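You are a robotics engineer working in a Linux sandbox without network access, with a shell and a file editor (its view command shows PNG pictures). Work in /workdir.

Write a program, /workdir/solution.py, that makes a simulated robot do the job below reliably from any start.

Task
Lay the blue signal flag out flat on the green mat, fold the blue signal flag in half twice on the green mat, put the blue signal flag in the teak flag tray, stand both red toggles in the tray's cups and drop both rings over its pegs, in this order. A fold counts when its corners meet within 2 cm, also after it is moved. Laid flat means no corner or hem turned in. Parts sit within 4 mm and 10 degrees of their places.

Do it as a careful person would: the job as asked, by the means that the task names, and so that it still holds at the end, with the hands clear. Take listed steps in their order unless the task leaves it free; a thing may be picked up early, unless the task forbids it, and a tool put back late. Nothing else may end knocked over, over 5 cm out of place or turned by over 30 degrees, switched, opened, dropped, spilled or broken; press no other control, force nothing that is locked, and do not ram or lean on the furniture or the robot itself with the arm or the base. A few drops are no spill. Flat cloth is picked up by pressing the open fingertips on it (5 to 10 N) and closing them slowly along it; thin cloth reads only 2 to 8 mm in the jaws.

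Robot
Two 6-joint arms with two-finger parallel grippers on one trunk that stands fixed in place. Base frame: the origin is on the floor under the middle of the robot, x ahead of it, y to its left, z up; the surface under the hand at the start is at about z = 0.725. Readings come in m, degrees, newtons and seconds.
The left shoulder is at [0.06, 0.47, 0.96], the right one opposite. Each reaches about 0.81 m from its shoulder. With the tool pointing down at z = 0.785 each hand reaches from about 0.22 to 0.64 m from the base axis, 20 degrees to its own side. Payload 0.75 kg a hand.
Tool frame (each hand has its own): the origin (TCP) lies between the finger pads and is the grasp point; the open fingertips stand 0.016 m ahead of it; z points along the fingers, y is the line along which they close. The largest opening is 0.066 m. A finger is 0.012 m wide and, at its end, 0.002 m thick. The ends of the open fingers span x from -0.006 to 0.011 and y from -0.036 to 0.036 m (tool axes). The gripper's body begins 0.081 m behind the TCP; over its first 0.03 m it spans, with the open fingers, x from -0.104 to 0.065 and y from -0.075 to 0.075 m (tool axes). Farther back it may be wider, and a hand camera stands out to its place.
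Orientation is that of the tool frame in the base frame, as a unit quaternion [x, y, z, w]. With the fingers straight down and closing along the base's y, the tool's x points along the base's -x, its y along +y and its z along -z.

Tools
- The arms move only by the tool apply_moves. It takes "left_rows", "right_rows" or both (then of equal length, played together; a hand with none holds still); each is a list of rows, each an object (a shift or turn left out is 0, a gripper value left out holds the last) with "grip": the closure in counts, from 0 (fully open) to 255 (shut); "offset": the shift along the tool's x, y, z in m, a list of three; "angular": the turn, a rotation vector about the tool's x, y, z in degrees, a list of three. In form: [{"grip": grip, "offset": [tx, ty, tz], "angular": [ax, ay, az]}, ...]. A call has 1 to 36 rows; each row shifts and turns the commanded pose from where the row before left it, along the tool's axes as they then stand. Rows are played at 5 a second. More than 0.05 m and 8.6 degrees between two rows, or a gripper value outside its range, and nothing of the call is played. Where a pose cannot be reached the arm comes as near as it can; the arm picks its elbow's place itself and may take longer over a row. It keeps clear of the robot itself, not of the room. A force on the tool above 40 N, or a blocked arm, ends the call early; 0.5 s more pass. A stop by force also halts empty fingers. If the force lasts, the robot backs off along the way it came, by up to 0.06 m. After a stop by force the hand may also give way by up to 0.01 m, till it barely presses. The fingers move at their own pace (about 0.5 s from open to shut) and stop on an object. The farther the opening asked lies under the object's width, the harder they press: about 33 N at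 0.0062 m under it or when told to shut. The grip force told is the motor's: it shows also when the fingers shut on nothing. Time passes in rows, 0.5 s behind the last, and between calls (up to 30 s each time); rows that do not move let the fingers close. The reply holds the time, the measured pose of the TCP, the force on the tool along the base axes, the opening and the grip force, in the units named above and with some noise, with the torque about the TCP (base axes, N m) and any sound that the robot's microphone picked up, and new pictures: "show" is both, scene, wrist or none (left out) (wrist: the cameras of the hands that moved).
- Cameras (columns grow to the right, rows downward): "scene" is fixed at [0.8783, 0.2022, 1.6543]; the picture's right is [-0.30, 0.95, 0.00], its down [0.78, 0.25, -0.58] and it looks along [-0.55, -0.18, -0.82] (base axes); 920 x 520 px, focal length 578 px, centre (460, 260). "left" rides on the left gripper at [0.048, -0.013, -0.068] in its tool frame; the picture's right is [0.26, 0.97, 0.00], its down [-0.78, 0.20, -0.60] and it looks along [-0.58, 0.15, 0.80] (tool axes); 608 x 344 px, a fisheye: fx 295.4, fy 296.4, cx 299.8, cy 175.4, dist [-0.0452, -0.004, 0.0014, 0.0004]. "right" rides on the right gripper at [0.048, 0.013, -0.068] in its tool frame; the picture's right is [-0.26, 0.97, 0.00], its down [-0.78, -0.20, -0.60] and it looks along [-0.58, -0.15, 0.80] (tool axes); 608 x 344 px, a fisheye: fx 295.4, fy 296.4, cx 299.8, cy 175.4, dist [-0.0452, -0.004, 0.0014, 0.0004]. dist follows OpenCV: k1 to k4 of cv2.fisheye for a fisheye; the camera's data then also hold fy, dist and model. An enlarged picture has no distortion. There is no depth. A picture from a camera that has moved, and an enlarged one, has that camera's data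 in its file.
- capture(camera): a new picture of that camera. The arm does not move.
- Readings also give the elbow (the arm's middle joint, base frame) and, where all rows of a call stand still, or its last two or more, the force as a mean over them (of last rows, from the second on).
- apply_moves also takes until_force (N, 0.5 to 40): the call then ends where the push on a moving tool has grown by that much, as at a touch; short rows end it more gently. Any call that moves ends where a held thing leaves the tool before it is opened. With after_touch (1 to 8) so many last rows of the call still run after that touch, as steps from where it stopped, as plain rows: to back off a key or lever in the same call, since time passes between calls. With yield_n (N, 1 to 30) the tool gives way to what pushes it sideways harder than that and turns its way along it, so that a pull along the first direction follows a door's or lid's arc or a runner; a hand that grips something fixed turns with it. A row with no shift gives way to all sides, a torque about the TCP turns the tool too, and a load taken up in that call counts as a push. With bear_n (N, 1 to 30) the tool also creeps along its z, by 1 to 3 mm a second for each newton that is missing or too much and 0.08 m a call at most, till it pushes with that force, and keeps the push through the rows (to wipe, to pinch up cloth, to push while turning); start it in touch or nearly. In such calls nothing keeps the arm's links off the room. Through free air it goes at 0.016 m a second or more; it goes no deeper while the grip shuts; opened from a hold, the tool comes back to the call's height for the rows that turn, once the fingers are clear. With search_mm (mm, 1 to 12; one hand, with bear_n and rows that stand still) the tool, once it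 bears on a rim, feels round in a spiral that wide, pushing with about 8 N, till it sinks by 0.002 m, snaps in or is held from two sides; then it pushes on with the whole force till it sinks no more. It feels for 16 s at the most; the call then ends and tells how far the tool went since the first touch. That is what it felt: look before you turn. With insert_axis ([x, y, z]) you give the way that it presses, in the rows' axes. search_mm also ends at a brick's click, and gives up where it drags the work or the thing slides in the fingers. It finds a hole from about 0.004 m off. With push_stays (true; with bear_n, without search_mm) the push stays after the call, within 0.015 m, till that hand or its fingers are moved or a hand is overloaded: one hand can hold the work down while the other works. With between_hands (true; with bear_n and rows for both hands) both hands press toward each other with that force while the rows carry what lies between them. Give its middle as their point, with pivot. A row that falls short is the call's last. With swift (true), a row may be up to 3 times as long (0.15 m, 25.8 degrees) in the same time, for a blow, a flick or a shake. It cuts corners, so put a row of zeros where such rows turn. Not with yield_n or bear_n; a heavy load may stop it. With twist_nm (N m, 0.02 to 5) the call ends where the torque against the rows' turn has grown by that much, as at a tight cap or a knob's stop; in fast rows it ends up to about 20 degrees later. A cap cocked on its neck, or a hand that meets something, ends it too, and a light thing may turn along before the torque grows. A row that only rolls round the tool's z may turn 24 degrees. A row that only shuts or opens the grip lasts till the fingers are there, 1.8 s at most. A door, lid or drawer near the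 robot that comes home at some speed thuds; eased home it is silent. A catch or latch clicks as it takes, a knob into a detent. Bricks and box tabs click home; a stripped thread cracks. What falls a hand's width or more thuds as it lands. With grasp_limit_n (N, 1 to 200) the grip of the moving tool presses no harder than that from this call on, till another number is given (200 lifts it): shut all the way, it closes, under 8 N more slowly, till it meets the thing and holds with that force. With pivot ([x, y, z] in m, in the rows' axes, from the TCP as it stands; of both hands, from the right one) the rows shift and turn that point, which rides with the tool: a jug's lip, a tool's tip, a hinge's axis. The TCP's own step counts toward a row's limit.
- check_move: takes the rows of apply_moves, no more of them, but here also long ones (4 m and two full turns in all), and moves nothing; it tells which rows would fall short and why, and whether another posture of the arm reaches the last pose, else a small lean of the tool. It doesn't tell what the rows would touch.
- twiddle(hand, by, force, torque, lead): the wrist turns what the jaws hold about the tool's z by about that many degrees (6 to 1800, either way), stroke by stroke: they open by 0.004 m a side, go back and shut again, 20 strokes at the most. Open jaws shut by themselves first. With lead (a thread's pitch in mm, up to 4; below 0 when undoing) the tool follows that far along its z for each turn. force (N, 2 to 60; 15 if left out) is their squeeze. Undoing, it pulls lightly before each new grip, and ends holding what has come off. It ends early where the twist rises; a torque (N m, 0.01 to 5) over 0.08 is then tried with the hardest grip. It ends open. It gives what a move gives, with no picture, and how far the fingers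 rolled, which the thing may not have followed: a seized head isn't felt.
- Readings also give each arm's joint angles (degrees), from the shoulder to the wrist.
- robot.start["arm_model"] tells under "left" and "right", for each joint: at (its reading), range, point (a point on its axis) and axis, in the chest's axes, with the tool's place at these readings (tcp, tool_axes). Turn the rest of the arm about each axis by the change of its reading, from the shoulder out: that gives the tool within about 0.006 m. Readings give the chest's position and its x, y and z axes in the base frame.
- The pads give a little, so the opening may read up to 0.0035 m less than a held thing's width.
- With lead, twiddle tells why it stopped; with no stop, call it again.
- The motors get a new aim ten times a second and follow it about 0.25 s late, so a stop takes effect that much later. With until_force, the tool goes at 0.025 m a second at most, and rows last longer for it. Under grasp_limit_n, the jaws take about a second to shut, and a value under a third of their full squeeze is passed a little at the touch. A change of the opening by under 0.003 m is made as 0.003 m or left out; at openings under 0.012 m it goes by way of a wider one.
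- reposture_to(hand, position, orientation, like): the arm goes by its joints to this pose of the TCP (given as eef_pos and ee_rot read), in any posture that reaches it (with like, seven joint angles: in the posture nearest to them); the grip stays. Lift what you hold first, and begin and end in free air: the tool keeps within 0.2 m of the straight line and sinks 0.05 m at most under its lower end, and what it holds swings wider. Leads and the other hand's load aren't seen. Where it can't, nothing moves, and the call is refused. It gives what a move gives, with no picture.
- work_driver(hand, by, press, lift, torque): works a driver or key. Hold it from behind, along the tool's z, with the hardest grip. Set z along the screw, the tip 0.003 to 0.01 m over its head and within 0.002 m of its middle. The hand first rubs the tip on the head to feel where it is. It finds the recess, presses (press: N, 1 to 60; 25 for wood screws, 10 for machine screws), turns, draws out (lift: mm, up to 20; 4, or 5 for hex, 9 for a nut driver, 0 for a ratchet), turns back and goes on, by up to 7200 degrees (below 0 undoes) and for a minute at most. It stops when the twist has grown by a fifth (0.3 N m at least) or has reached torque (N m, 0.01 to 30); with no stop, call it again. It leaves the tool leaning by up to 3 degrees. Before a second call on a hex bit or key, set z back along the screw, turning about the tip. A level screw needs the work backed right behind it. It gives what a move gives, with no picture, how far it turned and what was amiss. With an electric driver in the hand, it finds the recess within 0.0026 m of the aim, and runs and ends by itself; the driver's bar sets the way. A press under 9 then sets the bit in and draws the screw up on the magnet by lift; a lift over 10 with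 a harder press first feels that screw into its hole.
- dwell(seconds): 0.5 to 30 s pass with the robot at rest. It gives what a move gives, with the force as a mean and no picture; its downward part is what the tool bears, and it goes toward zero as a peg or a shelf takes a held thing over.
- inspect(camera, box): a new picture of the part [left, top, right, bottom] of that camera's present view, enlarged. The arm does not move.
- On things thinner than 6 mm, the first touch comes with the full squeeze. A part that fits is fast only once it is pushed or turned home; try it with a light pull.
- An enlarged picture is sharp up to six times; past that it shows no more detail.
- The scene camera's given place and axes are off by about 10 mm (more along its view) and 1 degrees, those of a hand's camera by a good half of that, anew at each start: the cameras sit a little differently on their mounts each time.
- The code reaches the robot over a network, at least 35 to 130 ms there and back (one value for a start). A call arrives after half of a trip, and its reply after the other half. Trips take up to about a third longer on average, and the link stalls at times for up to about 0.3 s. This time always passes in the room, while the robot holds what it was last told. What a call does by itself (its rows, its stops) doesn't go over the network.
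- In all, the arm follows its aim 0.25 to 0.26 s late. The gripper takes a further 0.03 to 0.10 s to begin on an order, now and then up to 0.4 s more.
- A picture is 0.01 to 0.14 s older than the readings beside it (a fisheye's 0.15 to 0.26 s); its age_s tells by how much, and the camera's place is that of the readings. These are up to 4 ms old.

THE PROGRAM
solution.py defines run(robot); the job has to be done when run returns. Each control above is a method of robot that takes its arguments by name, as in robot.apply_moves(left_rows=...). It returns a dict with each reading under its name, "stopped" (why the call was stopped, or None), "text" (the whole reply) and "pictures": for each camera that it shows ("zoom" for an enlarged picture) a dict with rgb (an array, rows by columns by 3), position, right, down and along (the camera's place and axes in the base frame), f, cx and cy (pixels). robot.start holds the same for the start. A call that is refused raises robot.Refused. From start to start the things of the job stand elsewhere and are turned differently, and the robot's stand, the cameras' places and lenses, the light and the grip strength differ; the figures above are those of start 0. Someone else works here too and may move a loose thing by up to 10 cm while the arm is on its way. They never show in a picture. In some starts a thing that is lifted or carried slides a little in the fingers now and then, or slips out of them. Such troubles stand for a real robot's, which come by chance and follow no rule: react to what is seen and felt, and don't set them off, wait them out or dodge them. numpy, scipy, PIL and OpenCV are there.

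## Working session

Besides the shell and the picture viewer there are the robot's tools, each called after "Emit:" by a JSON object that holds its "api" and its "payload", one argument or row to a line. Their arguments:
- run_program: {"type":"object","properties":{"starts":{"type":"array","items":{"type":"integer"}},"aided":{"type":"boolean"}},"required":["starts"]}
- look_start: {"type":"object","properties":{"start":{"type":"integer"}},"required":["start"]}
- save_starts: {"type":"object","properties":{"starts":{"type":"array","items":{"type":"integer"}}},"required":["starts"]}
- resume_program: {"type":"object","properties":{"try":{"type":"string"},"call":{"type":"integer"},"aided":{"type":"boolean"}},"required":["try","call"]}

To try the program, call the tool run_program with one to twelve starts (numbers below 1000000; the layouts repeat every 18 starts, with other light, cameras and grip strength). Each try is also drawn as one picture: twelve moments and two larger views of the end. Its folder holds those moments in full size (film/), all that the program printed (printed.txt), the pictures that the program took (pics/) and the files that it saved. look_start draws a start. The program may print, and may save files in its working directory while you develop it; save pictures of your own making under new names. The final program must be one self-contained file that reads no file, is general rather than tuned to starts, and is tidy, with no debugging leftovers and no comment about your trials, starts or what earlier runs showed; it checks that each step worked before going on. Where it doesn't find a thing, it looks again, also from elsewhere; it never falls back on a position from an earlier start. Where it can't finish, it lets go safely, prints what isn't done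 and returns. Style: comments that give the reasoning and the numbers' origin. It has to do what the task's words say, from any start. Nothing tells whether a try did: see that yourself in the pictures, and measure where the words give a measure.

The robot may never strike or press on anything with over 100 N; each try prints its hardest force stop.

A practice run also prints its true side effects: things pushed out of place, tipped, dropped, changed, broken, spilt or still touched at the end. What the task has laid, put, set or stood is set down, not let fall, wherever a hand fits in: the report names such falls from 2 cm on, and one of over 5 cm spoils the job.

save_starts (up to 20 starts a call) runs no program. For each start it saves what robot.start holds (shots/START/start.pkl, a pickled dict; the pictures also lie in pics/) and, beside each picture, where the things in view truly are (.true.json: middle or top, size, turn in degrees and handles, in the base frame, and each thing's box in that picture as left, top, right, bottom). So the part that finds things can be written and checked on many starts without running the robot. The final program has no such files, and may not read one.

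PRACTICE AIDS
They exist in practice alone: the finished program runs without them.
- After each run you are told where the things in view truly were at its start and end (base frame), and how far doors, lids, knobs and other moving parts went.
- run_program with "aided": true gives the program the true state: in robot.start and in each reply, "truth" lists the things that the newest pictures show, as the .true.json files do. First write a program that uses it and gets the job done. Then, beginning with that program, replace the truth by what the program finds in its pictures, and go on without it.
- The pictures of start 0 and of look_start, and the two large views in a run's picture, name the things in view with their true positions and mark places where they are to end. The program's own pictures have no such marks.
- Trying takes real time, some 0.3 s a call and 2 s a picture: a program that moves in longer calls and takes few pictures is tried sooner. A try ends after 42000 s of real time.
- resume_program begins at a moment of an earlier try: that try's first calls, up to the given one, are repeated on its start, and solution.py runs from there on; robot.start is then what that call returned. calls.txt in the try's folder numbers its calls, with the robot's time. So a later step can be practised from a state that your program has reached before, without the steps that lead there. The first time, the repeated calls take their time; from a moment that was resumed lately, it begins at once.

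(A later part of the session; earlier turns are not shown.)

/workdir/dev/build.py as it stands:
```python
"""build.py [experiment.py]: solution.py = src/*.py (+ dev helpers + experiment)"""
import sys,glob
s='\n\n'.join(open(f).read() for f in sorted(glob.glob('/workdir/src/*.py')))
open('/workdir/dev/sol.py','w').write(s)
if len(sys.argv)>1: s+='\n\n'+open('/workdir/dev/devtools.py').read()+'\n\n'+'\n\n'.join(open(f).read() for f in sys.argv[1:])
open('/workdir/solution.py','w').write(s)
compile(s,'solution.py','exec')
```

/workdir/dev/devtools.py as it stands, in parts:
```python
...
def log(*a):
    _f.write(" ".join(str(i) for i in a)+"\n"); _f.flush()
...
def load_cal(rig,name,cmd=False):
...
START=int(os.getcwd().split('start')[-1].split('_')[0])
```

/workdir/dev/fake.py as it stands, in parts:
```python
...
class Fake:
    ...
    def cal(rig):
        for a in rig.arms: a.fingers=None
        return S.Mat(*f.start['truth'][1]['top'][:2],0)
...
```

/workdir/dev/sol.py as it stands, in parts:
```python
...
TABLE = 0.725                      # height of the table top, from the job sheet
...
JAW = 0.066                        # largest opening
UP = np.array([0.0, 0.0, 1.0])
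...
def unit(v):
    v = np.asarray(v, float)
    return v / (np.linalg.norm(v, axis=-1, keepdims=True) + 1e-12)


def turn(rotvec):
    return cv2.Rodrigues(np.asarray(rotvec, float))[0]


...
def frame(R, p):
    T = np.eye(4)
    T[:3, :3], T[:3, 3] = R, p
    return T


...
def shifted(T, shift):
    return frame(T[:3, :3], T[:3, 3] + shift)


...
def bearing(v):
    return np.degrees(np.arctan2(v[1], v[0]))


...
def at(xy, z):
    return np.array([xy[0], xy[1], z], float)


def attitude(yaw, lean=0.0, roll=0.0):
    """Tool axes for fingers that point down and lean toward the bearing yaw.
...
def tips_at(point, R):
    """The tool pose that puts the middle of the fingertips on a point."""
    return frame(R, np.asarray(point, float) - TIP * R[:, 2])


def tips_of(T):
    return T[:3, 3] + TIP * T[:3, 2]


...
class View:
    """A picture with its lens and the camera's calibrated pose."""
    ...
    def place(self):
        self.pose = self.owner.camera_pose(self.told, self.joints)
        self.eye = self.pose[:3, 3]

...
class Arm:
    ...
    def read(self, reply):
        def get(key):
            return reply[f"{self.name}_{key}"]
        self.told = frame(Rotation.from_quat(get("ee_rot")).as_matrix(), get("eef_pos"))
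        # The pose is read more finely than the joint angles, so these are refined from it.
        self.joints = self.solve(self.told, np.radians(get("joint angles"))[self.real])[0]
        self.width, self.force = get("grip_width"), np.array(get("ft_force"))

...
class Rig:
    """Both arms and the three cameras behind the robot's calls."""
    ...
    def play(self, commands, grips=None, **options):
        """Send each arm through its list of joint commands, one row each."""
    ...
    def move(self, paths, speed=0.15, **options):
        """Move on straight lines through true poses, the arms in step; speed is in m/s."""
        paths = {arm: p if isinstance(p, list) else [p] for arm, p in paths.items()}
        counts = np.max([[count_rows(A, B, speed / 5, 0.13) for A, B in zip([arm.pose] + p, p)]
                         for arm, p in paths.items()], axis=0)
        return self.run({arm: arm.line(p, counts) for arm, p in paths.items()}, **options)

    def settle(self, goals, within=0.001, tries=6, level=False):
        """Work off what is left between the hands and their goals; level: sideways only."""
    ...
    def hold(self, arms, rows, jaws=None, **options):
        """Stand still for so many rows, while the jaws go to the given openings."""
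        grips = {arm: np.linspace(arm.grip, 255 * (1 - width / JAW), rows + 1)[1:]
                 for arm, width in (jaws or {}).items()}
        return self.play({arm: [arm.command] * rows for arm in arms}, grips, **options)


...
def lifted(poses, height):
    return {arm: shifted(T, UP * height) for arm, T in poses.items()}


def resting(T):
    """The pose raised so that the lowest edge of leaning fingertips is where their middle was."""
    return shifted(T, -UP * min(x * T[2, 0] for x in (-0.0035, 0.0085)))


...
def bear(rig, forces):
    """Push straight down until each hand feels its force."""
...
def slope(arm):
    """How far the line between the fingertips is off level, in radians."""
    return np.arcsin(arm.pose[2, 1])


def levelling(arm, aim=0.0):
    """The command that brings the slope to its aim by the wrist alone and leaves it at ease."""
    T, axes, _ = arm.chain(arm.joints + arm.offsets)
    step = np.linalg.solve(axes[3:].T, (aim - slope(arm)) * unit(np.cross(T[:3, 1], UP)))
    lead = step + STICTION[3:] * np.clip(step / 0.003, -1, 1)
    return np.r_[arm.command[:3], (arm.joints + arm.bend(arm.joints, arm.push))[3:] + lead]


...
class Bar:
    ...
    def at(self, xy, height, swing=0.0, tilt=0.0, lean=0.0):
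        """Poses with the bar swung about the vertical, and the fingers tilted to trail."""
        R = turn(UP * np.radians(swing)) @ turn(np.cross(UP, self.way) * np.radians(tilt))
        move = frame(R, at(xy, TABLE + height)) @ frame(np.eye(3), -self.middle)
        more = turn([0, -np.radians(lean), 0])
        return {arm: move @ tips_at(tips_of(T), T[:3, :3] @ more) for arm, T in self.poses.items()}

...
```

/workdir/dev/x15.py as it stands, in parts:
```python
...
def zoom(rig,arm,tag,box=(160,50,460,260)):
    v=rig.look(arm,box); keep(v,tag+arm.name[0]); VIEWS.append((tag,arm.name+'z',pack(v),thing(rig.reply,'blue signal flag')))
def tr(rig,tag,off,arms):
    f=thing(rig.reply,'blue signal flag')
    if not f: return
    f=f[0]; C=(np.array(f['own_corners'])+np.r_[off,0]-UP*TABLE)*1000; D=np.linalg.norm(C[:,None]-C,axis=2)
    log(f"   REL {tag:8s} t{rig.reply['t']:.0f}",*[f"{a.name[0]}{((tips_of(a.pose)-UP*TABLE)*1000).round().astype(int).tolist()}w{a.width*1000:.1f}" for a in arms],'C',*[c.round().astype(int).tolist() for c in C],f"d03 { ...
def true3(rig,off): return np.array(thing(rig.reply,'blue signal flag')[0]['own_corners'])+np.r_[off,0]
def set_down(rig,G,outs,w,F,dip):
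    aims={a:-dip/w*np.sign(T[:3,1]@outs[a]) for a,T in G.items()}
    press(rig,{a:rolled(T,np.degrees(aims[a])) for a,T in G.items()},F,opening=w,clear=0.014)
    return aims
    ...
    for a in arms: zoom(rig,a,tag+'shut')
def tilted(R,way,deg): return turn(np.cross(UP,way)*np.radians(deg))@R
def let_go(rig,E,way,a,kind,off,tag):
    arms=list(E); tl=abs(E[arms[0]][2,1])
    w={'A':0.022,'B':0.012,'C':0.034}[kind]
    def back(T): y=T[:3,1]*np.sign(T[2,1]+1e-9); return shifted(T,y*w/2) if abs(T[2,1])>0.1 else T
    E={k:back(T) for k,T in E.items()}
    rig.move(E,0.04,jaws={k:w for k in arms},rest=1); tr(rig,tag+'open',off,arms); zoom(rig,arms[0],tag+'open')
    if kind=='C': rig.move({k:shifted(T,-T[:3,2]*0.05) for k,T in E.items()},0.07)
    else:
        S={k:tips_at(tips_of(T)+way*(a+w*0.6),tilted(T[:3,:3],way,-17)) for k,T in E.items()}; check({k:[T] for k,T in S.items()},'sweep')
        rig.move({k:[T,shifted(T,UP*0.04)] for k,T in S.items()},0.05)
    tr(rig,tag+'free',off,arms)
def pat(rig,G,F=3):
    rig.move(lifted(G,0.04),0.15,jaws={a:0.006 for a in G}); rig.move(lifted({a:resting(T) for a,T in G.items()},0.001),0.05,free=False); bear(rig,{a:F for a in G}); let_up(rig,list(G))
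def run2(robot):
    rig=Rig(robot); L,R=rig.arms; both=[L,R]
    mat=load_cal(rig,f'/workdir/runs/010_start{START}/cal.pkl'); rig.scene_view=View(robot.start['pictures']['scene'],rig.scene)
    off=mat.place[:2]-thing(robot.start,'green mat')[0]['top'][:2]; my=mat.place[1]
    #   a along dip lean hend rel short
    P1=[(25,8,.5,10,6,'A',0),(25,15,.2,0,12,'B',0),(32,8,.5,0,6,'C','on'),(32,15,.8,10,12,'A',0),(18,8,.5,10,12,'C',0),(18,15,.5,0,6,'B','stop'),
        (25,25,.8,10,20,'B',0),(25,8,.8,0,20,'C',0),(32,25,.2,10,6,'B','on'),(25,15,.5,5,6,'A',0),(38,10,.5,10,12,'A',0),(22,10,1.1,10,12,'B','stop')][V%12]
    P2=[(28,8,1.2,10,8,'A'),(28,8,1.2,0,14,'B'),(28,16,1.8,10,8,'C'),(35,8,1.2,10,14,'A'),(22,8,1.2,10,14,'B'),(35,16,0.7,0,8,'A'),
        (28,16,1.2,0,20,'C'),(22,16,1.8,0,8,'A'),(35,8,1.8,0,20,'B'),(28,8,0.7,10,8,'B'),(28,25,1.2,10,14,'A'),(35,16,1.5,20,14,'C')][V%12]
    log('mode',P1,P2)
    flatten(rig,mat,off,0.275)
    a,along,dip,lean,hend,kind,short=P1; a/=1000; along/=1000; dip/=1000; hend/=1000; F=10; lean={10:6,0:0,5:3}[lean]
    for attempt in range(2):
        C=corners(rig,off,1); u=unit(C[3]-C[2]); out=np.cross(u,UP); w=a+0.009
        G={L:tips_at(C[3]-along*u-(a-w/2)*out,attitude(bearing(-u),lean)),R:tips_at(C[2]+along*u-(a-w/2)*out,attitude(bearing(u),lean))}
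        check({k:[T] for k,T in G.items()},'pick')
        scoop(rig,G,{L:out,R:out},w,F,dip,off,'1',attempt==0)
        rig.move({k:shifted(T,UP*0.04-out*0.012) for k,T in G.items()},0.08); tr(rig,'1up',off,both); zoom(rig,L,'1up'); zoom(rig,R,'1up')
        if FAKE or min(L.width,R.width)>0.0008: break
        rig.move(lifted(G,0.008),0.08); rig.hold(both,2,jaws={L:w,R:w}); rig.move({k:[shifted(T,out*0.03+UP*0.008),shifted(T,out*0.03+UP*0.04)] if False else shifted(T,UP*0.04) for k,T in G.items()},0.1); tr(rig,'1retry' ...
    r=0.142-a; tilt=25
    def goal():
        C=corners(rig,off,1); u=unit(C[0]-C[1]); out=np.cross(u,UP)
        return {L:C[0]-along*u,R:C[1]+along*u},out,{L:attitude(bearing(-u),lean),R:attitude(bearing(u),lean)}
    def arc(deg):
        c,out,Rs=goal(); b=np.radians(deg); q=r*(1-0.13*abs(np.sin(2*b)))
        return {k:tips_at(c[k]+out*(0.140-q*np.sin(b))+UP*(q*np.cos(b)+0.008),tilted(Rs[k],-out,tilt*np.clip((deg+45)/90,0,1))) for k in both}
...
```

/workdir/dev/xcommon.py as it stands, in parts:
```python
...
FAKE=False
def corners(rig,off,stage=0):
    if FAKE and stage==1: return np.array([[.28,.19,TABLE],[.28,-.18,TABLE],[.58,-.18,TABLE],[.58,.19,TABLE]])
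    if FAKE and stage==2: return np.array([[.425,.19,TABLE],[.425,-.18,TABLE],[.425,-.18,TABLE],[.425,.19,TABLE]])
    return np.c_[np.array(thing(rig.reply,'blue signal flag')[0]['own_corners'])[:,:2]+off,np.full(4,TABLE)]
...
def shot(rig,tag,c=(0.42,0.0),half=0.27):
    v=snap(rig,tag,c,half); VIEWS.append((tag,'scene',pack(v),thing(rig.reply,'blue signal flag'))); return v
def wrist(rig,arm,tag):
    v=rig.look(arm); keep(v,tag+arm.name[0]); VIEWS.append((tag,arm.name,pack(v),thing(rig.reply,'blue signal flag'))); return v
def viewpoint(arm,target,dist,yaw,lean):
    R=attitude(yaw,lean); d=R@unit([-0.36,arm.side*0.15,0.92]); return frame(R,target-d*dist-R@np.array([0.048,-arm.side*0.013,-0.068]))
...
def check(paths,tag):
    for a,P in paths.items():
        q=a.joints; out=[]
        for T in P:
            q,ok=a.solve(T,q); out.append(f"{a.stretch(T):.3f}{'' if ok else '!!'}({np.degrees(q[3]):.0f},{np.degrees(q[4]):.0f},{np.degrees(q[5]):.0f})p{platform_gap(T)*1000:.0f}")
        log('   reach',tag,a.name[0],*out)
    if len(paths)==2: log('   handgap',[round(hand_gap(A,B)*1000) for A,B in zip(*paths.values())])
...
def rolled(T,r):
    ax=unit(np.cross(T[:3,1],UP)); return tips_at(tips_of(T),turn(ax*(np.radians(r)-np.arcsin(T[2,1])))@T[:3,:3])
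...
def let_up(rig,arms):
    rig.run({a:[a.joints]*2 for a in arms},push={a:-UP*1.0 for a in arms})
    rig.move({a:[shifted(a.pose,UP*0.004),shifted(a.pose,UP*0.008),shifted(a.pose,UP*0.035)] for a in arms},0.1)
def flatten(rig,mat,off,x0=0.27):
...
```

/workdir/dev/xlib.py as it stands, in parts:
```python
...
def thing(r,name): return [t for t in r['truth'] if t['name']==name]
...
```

```bash
cd /workdir; python3 - <<'E'
s=open('dev/x15.py').read()
head=s[:s.index('def set_down')]
open('dev/xc2.py','w').write(head+'''
def tilted(R,way,deg): return turn(np.cross(UP,way)*np.radians(deg))@R
def path(ps): return {k:[p[k] for p in ps] for k in ps[0]}
def set_down(rig,G,outs,ws,F,dip,clear=0.014):
    aims={a:-dip/ws[a]*np.sign(T[:3,1]@outs[a]) for a,T in G.items()}
    G={a:resting(rolled(T,np.degrees(aims[a]))) for a,T in G.items()}
    rig.move(lifted(G,clear+0.02),0.2,jaws=ws); rig.move(lifted(G,clear),0.06,free=False)
    rig.settle(lifted(G,clear),0.0015,tries=2,level=True)
    rig.move(lifted(G,0.0005),0.04,free=False); bear(rig,{a:F for a in G})
    return aims
def squeeze(rig,stages,F,aims):
    """stages: list of {arm:[openings]}"""
    for st in stages:
        for _ in range(3):
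            reply=rig.play({a:[levelling(a,aims[a])]*len(w) for a,w in st.items()},{a:[255*(1-x/JAW) for x in w] for a,w in st.items()})
            log('   stroke',[f"{a.name[0]} {w[-1]*1000:.0f} {np.degrees(slope(a)-aims[a]):.2f} z{(tips_of(a.pose)[2]-TABLE)*1000:.1f} F{a.force[2]:.0f} w{a.width*1000:.1f}" for a,w in st.items()],(reply['stopped'] or '')[:60])
            if not reply['stopped']: break
            for a in st: a.push=np.zeros(3)
            st={a:w[-1:] for a,w in st.items()}; bear(rig,{a:F for a in st})
def scoop(rig,G,outs,w,F,dip,fast):
    aims=set_down(rig,G,outs,{a:w for a in G},F,dip)
    st=[[w],[w-0.006],[w-0.013],[max(w-0.026,0),0,0]] if fast else [[w],[w-0.006],[w-0.012]]+[[x] for x in np.arange(w-0.019,0.0115,-0.007)]+[[0,0]]
    squeeze(rig,[{a:s for a in G} for s in st],F,aims)
def let_go(rig,E,way,a,w,off,tag,low=None):
    arms=list(E)
    def back(T): return shifted(T,T[:3,1]*np.sign(T[:3,1]@-way)*w/2)
    E={k:back(T) for k,T in E.items()}
    rig.move(E,0.04,jaws={k:w for k in arms},rest=1); tr(rig,tag+'open',off,arms)
    S={}
    for k,T in E.items():
        t=np.degrees(np.arcsin(abs(T[2,1]))); p=tips_of(T)+way*(a+w*0.6)
        if low: p[2]=TABLE+low
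        S[k]=tips_at(p,tilted(T[:3,:3],way,-0.7*t))
    check({k:[T] for k,T in S.items()},'sweep')
    rig.move({k:[T,shifted(T,UP*0.04)] for k,T in S.items()},0.06); tr(rig,tag+'free',off,arms)
def micro(rig,jobs,off,tag,F=8,dip=0.0005):
    """jobs: {arm:(point on bottom hem, direction into the cloth, gap, yaw)}"""
    ws={k:min(max(j[2]+0.017,0.03),0.06) for k,j in jobs.items()}; d={k:min(j[2]-0.003,0.03) for k,j in jobs.items()}
    G={k:tips_at(p+inn*(0.002+ws[k]/2),attitude(yaw,0)) for k,(p,inn,g,yaw) in jobs.items()}
    aims=set_down(rig,G,{k:-j[1] for k,j in jobs.items()},ws,F,dip,clear=0.018); tr(rig,tag+'down',off,list(G))
    n=int(np.ceil(max(d.values())/0.009)); log('   micro',[(k.name[0],round(ws[k]*1000),round(d[k]*1000)) for k in G])
    for i in range(n+1):
        squeeze(rig,[{k:[max(ws[k]-d[k]*i/n,0.0125)] for k in G}],F,aims)
    tr(rig,tag+'shut',off,list(G))
    for k in G: zoom(rig,k,tag)
    let_up(rig,list(G)); tr(rig,tag+'done',off,list(G))
''')
E
cat > dev/x16.py <<'E'
def run2(robot):
    rig=Rig(robot); L,R=rig.arms; both=[L,R]
    mat=load_cal(rig,f'/workdir/runs/010_start{START}/cal.pkl'); rig.scene_view=View(robot.start['pictures']['scene'],rig.scene)
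    off=mat.place[:2]-thing(robot.start,'green mat')[0]['top'][:2]; my=mat.place[1]
    #   a along fast hend wopen
    P1=[(30,35,0,15,12),(30,45,1,22,12),(30,55,0,30,12),(30,35,1,30,25),(30,45,0,15,25),(30,55,1,22,25),
        (28,15,0,12,12),(28,15,1,20,12),(36,45,0,30,12),(36,45,1,22,12),(28,70,0,25,12),(28,25,1,15,12)][V%12]
    #   a along fast hend wopen dip tilt
    P2=[(28,35,0,22,12,1.2,20),(28,45,0,22,12,1.2,20),(28,35,1,22,12,1.2,0),(28,45,1,30,25,1.2,20),(28,10,0,12,12,1.2,20),(28,10,1,20,12,0.8,20),
        (28,35,1,22,12,0.8,20),(28,45,0,22,25,0.8,0),(22,10,0,12,12,1.2,20),(34,40,0,30,12,1.2,20),(28,22,0,18,12,1.2,20),(28,10,0,12,12,1.2,0)][V%12]
    log('mode',P1,P2)
    flatten(rig,mat,off,0.27)
    a,along,fast,hend,wo=P1; a/=1000; along/=1000; hend/=1000; wo/=1000; F=10; lean=6+along*100
    for attempt in range(2):
        C=corners(rig,off,1); u=unit(C[3]-C[2]); out=np.cross(u,UP); w=a+0.008
        G={L:tips_at(C[3]-along*u-(a-w/2)*out,attitude(bearing(-u),lean)),R:tips_at(C[2]+along*u-(a-w/2)*out,attitude(bearing(u),lean))}
        check({k:[T] for k,T in G.items()},'pick')
        scoop(rig,G,{L:out,R:out},w,F,0.0003,fast); tr(rig,'1shut',off,both); zoom(rig,R,'1shut')
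        rig.move({k:shifted(T,UP*0.04-out*0.012) for k,T in G.items()},0.08); tr(rig,'1up',off,both)
        if FAKE or min(L.width,R.width)>0.0003: break
        if attempt: return
        rig.move(lifted(G,0.008),0.08); rig.hold(both,2,jaws={L:w,R:w}); rig.move(lifted(G,0.04),0.1); a+=0.004
    r=0.142-a/2-0.01; tilt=25
    def goal():
        C=corners(rig,off,1); u=unit(C[0]-C[1]); out=np.cross(u,UP)
        return {L:C[0]-along*u,R:C[1]+along*u},out,{L:attitude(bearing(-u),lean),R:attitude(bearing(u),lean)}
    r=0.142-a
    def arc(deg):
        c,out,Rs=goal(); b=np.radians(deg); q=r*(1-0.13*abs(np.sin(2*b)))
        return {k:tips_at(c[k]+out*(0.140-q*np.sin(b))+UP*(q*np.cos(b)+0.008),tilted(Rs[k],-out,tilt*np.clip((deg+45)/90,0,1))) for k in both}
    Pa=path([arc(d) for d in (-45,-20,0,25,50,66)]); check(Pa,'arc'); rig.move(Pa,0.1); tr(rig,'1at66',off,both); wrist(rig,R,'1at66')
    c,out,Rs=goal(); d=a+0.002 if along>0.03 else 0.024
    while True:
        E={k:tips_at(c[k]+out*d+UP*hend,tilted(Rs[k],-out,tilt)) for k in both}
        if min(map(platform_gap,E.values()))>0.02 or tilt<5: break
        tilt-=3
    log('tilt',tilt); check({k:[T] for k,T in E.items()},'end')
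    rig.move(E,0.05); rig.settle(E,0.002,1); tr(rig,'1laid',off,both); wrist(rig,R,'1laid')
    let_go(rig,E,-out,a,wo,off,'1',low=min(hend,0.014))
    def survey(tag):
        c,out,Rs=goal(); rig.move({k:viewpoint(k,c[k]+out*0.0+k.side*Y*along,0.15,-k.side*90,0) for k in both},0.2)
        for k in both: wrist(rig,k,tag)
    survey('1see'); shot(rig,'1see')
    for _ in range(2):
        C=corners(rig,off,2); c,out,Rs=goal(); u=np.cross(UP,out); gap={L:(C[3]-C[0])@out,R:(C[2]-C[1])@out}
        if FAKE: gap={L:0.02,R:0.01}
        edge={L:C[0]-u*(max(0,(C[0]-C[3])@u)+0.010),R:C[1]+u*(max(0,(C[2]-C[1])@u)+0.010)}
        jobs={k:(edge[k],out,gap[k],bearing(-k.side*u)) for k in both if 0.008<gap[k]<0.06}
        if not jobs: break
        micro(rig,jobs,off,'m1')
    tr(rig,'FOLD1',off,both)
    # fold 2, right hand
    a,along,fast,hend,wo,dip,tilt=P2; a/=1000; along/=1000; hend/=1000; wo/=1000; dip/=1000; F=12; lean=10
    rig.move({L:frame(attitude(-75,35),[0.33,0.30,0.88]),R:shifted(R.pose,UP*0.03)},0.2)
    C=corners(rig,off,2) if not FAKE else np.array([[.28,.19,TABLE],[.28,-.18,TABLE],[.28,-.18,TABLE],[.28,.19,TABLE]])
    u=unit(C[1]+C[2]-C[0]-C[3]); a0=np.cross(UP,u); hem=sorted([C[1]@u,C[2]@u]); w=a+0.007+min(hem[1]-hem[0],0.012)
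    T=tips_at(u*(hem[0]-a+w/2)+a0*(max(C[1]@a0,C[2]@a0)+along)+UP*TABLE,attitude(bearing(a0),lean))
    rig.move({R:shifted(T,UP*0.06)},0.2); wrist(rig,R,'2above')
    scoop(rig,{R:T},{R:u},w,F,dip,fast); tr(rig,'2shut',off,[R]); wrist(rig,R,'2shut')
    rig.move({R:shifted(T,UP*0.05-u*0.012)},0.08); tr(rig,'2up',off,[R])
    if not FAKE and true3(rig,off)[[1,2],2].min()<TABLE+0.03: return
    r=0.180-a; yo=0.02; Xp=tips_of(T)[0]; R0=attitude(0,lean)
    def P(y,h,t=0): return tips_at([Xp,y,TABLE+h],tilted(R0,Y,t))
    def low(): C=corners(rig,off,2); return (C[0]+C[3])/2 if not FAKE else at((0.28,yo),TABLE)
    rig.move({R:P(-0.185,r+0.015)},0.1)
    rig.move({R:P(-0.185-np.clip(low()[1]-yo,0,0.10),r+0.015)},0.1); tr(rig,'2drag',off,[R])
    def aim():
        if FAKE: return 0.28+along
        C=true3(rig,off); return low()[0]+np.clip(tips_of(R.pose)[0]-(C[1,0]+C[2,0])/2,along-0.01,along+0.015)
    yf=low()[1]-0.177; Xp=aim()
    def arc2(deg): b=np.radians(deg); q=r*(1-0.13*np.sin(2*b)); return P(yf+q*np.sin(b),q*np.cos(b)+0.012,tilt*min(1,(deg+20)/70))
    Pa={R:[arc2(d) for d in (0,25,50,70)]}; check(Pa,'arc2'); rig.move(Pa,0.1); tr(rig,'2at70',off,[R]); wrist(rig,R,'2at70')
    d=a+0.002 if along>0.03 else 0.018
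    Xp=aim(); E={R:P(low()[1]-d,hend,tilt)}; check({R:[E[R]]},'end2')
    rig.move(E,0.05); rig.settle(E,0.002,1); tr(rig,'2laid',off,[R]); wrist(rig,R,'2laid')
    let_go(rig,E,Y,a,wo,off,'2',low=min(hend,0.016))
    rig.move({R:viewpoint(R,low(),0.15,0,0)},0.2); wrist(rig,R,'2see'); shot(rig,'2see')
    C=corners(rig,off,2); gap=min(C[0,1],C[3,1])-min(C[1,1],C[2,1])
    if FAKE: gap=0.02; C[:,1]=yo; C[:,0]=0.28
    if 0.009<gap<0.06:
        micro(rig,{R:(at((C[:,0].max()+0.010,min(C[0,1],C[3,1])),TABLE),-Y,gap,0)},off,'m2',dip=0.001)
    tr(rig,'FOLD2',off,[R])
E
python3 dev/build.py dev/xcommon.py dev/xc2.py dev/x16.py; for s in 0 36 180; do python3 dev/fake.py $s 2>&1 | tail -3; grep -E "reach|tilt|handgap" /tmp/fake_start$s/log.txt | tail -16; done
```

```text
t 72.80000000000042
   reach pick l 0.581(9,67,-65)p313
   reach pick r 0.586(9,69,-63)p313
   handgap [119]
   reach arc l 0.515(9,59,-61)p233 0.470(4,49,-56)p185 0.430(-2,42,-48)p140 0.378(-17,29,-30)p86 0.342(-43,21,1)p46 0.331(-54,19,15)p28
   reach arc r 0.520(9,60,-60)p233 0.476(4,50,-55)p185 0.437(-2,42,-47)p140 0.386(-17,30,-29)p86 0.350(-42,22,1)p46 0.340(-52,20,14)p28
   handgap [119, 119, 119, 119, 119, 119]
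tilt 19
   reach end l 0.334(-44,15,6)p21
   reach end r 0.343(-42,16,5)p21
   handgap [119]
   reach sweep l 0.343(2,21,-38)p13
   reach sweep r 0.352(2,22,-37)p13
   handgap [119]
   reach arc2 r 0.423(-13,63,62)p121 0.484(-15,73,67)p88 0.537(-17,83,68)p57 0.561(-17,85,69)p54
   reach end2 r 0.576(-17,85,70)p54
   reach sweep r 0.556(-12,68,71)p54
t 72.10000000000043
   reach pick l 0.587(11,68,-64)p313
   reach pick r 0.592(10,70,-62)p313
   handgap [88]
   reach arc l 0.522(11,59,-61)p233 0.478(6,49,-56)p185 0.439(0,41,-48)p140 0.388(-15,28,-30)p86 0.353(-42,20,1)p46 0.342(-53,18,15)p28
   reach arc r 0.527(11,60,-60)p233 0.484(6,50,-55)p185 0.445(-0,42,-47)p140 0.395(-15,29,-29)p86 0.361(-41,21,1)p46 0.351(-51,19,13)p28
   handgap [88, 88, 88, 88, 88, 88]
tilt 19
   reach end l 0.345(-37,16,-0)p21
   reach end r 0.353(-35,17,-1)p21
   handgap [88]
   reach sweep l 0.354(5,21,-40)p13
   reach sweep r 0.362(4,22,-38)p13
   handgap [88]
   reach arc2 r 0.407(-10,57,60)p124 0.445(-10,57,65)p96 0.474(-11,56,68)p59 0.496(-11,55,70)p54
   reach end2 r 0.509(-11,53,71)p54
   reach sweep r 0.536(-11,58,71)p54
unreachable right [ 0.5699 -0.1096  0.7697]
unreachable right [ 0.5699 -0.1096  0.7697]
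t 74.10000000000043
   reach pick l 0.593(12,69,-63)p314
   reach pick r 0.598!!(12,72,-62)p314
   handgap [65]
   reach arc l 0.528(12,59,-61)p234 0.484(8,49,-56)p186 0.445(1,41,-49)p140 0.395(-14,28,-31)p85 0.360(-41,20,1)p45 0.350(-53,18,15)p27
   reach arc r 0.534(12,60,-60)p234 0.491(7,50,-55)p186 0.452(1,42,-47)p140 0.403(-14,29,-30)p85 0.369(-40,21,0)p45 0.358(-51,19,13)p27
   handgap [65, 65, 65, 65, 65, 65]
tilt 16
   reach end l 0.357(-23,16,-13)p24
   reach end r 0.366(-22,17,-13)p24
   handgap [65]
   reach sweep l 0.364(9,21,-43)p15
   reach sweep r 0.372(8,22,-41)p15
   handgap [65]
   reach arc2 r 0.416(-13,63,64)p121 0.478(-15,72,68)p88 0.532(-17,83,70)p46 0.556(-17,84,71)p41
   reach end2 r 0.582(-16,88,71)p41
   reach sweep r 0.562(-12,70,73)p41
```

```bash
cd /workdir; ls; ls src dev; wc -l src/*.py dev/*.py solution.py
```

```text
dev
pics
runs
shots
solution.py
src
start0
dev:
__pycache__
an12.py
beam.py
build.py
cal1.pkl
cal1.py
cal2.py
cal3.py
cal4.py
cal5.py
carve.py
col.py
devtools.py
fake.py
gaps.sh
hull.npy
last.sh
layouts.png
layouts.py
m.png
m1.png
mont.py
plan2.py
r12.npy
replay.py
sheet.py
sheet0.png
sheet1.png
sheet2.png
sol.py
stiff.py
stiff2.py
vis.py
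x1.py
x10.py
x11.py
x12.py
x13.py
x14.py
x15.py
x16.py
x2.py
x3.py
x4.py
x5.py
x6.py
x7.py
x8.py
x9.py
xc2.py
xcommon.py
xlib.py

src:
00_head.py
10_geom.py
20_arm.py
25_clear.py
30_calib.py
40_touch.py
    18 src/00_head.py
   215 src/10_geom.py
   238 src/20_arm.py
    36 src/25_clear.py
   183 src/30_calib.py
   102 src/40_touch.py
    25 dev/an12.py
    16 dev/beam.py
     7 dev/build.py
    14 dev/cal1.py
    36 dev/cal2.py
    15 dev/cal3.py
    20 dev/cal4.py
    19 dev/cal5.py
    29 dev/carve.py
    10 dev/col.py
    32 dev/devtools.py
    32 dev/fake.py
    21 dev/layouts.py
    17 dev/mont.py
    15 dev/plan2.py
     9 dev/replay.py
    13 dev/sheet.py
   802 dev/sol.py
    23 dev/stiff.py
    21 dev/stiff2.py
    65 dev/vis.py
    11 dev/x1.py
    88 dev/x10.py
    54 dev/x11.py
    58 dev/x12.py
    66 dev/x13.py
    63 dev/x14.py
   120 dev/x15.py
    82 dev/x16.py
    24 dev/x2.py
    73 dev/x3.py
    73 dev/x4.py
    29 dev/x5.py
   114 dev/x6.py
    88 dev/x7.py
    76 dev/x8.py
    59 dev/x9.py
    55 dev/xc2.py
   116 dev/xcommon.py
    65 dev/xlib.py
  1095 solution.py
  4442 total
```

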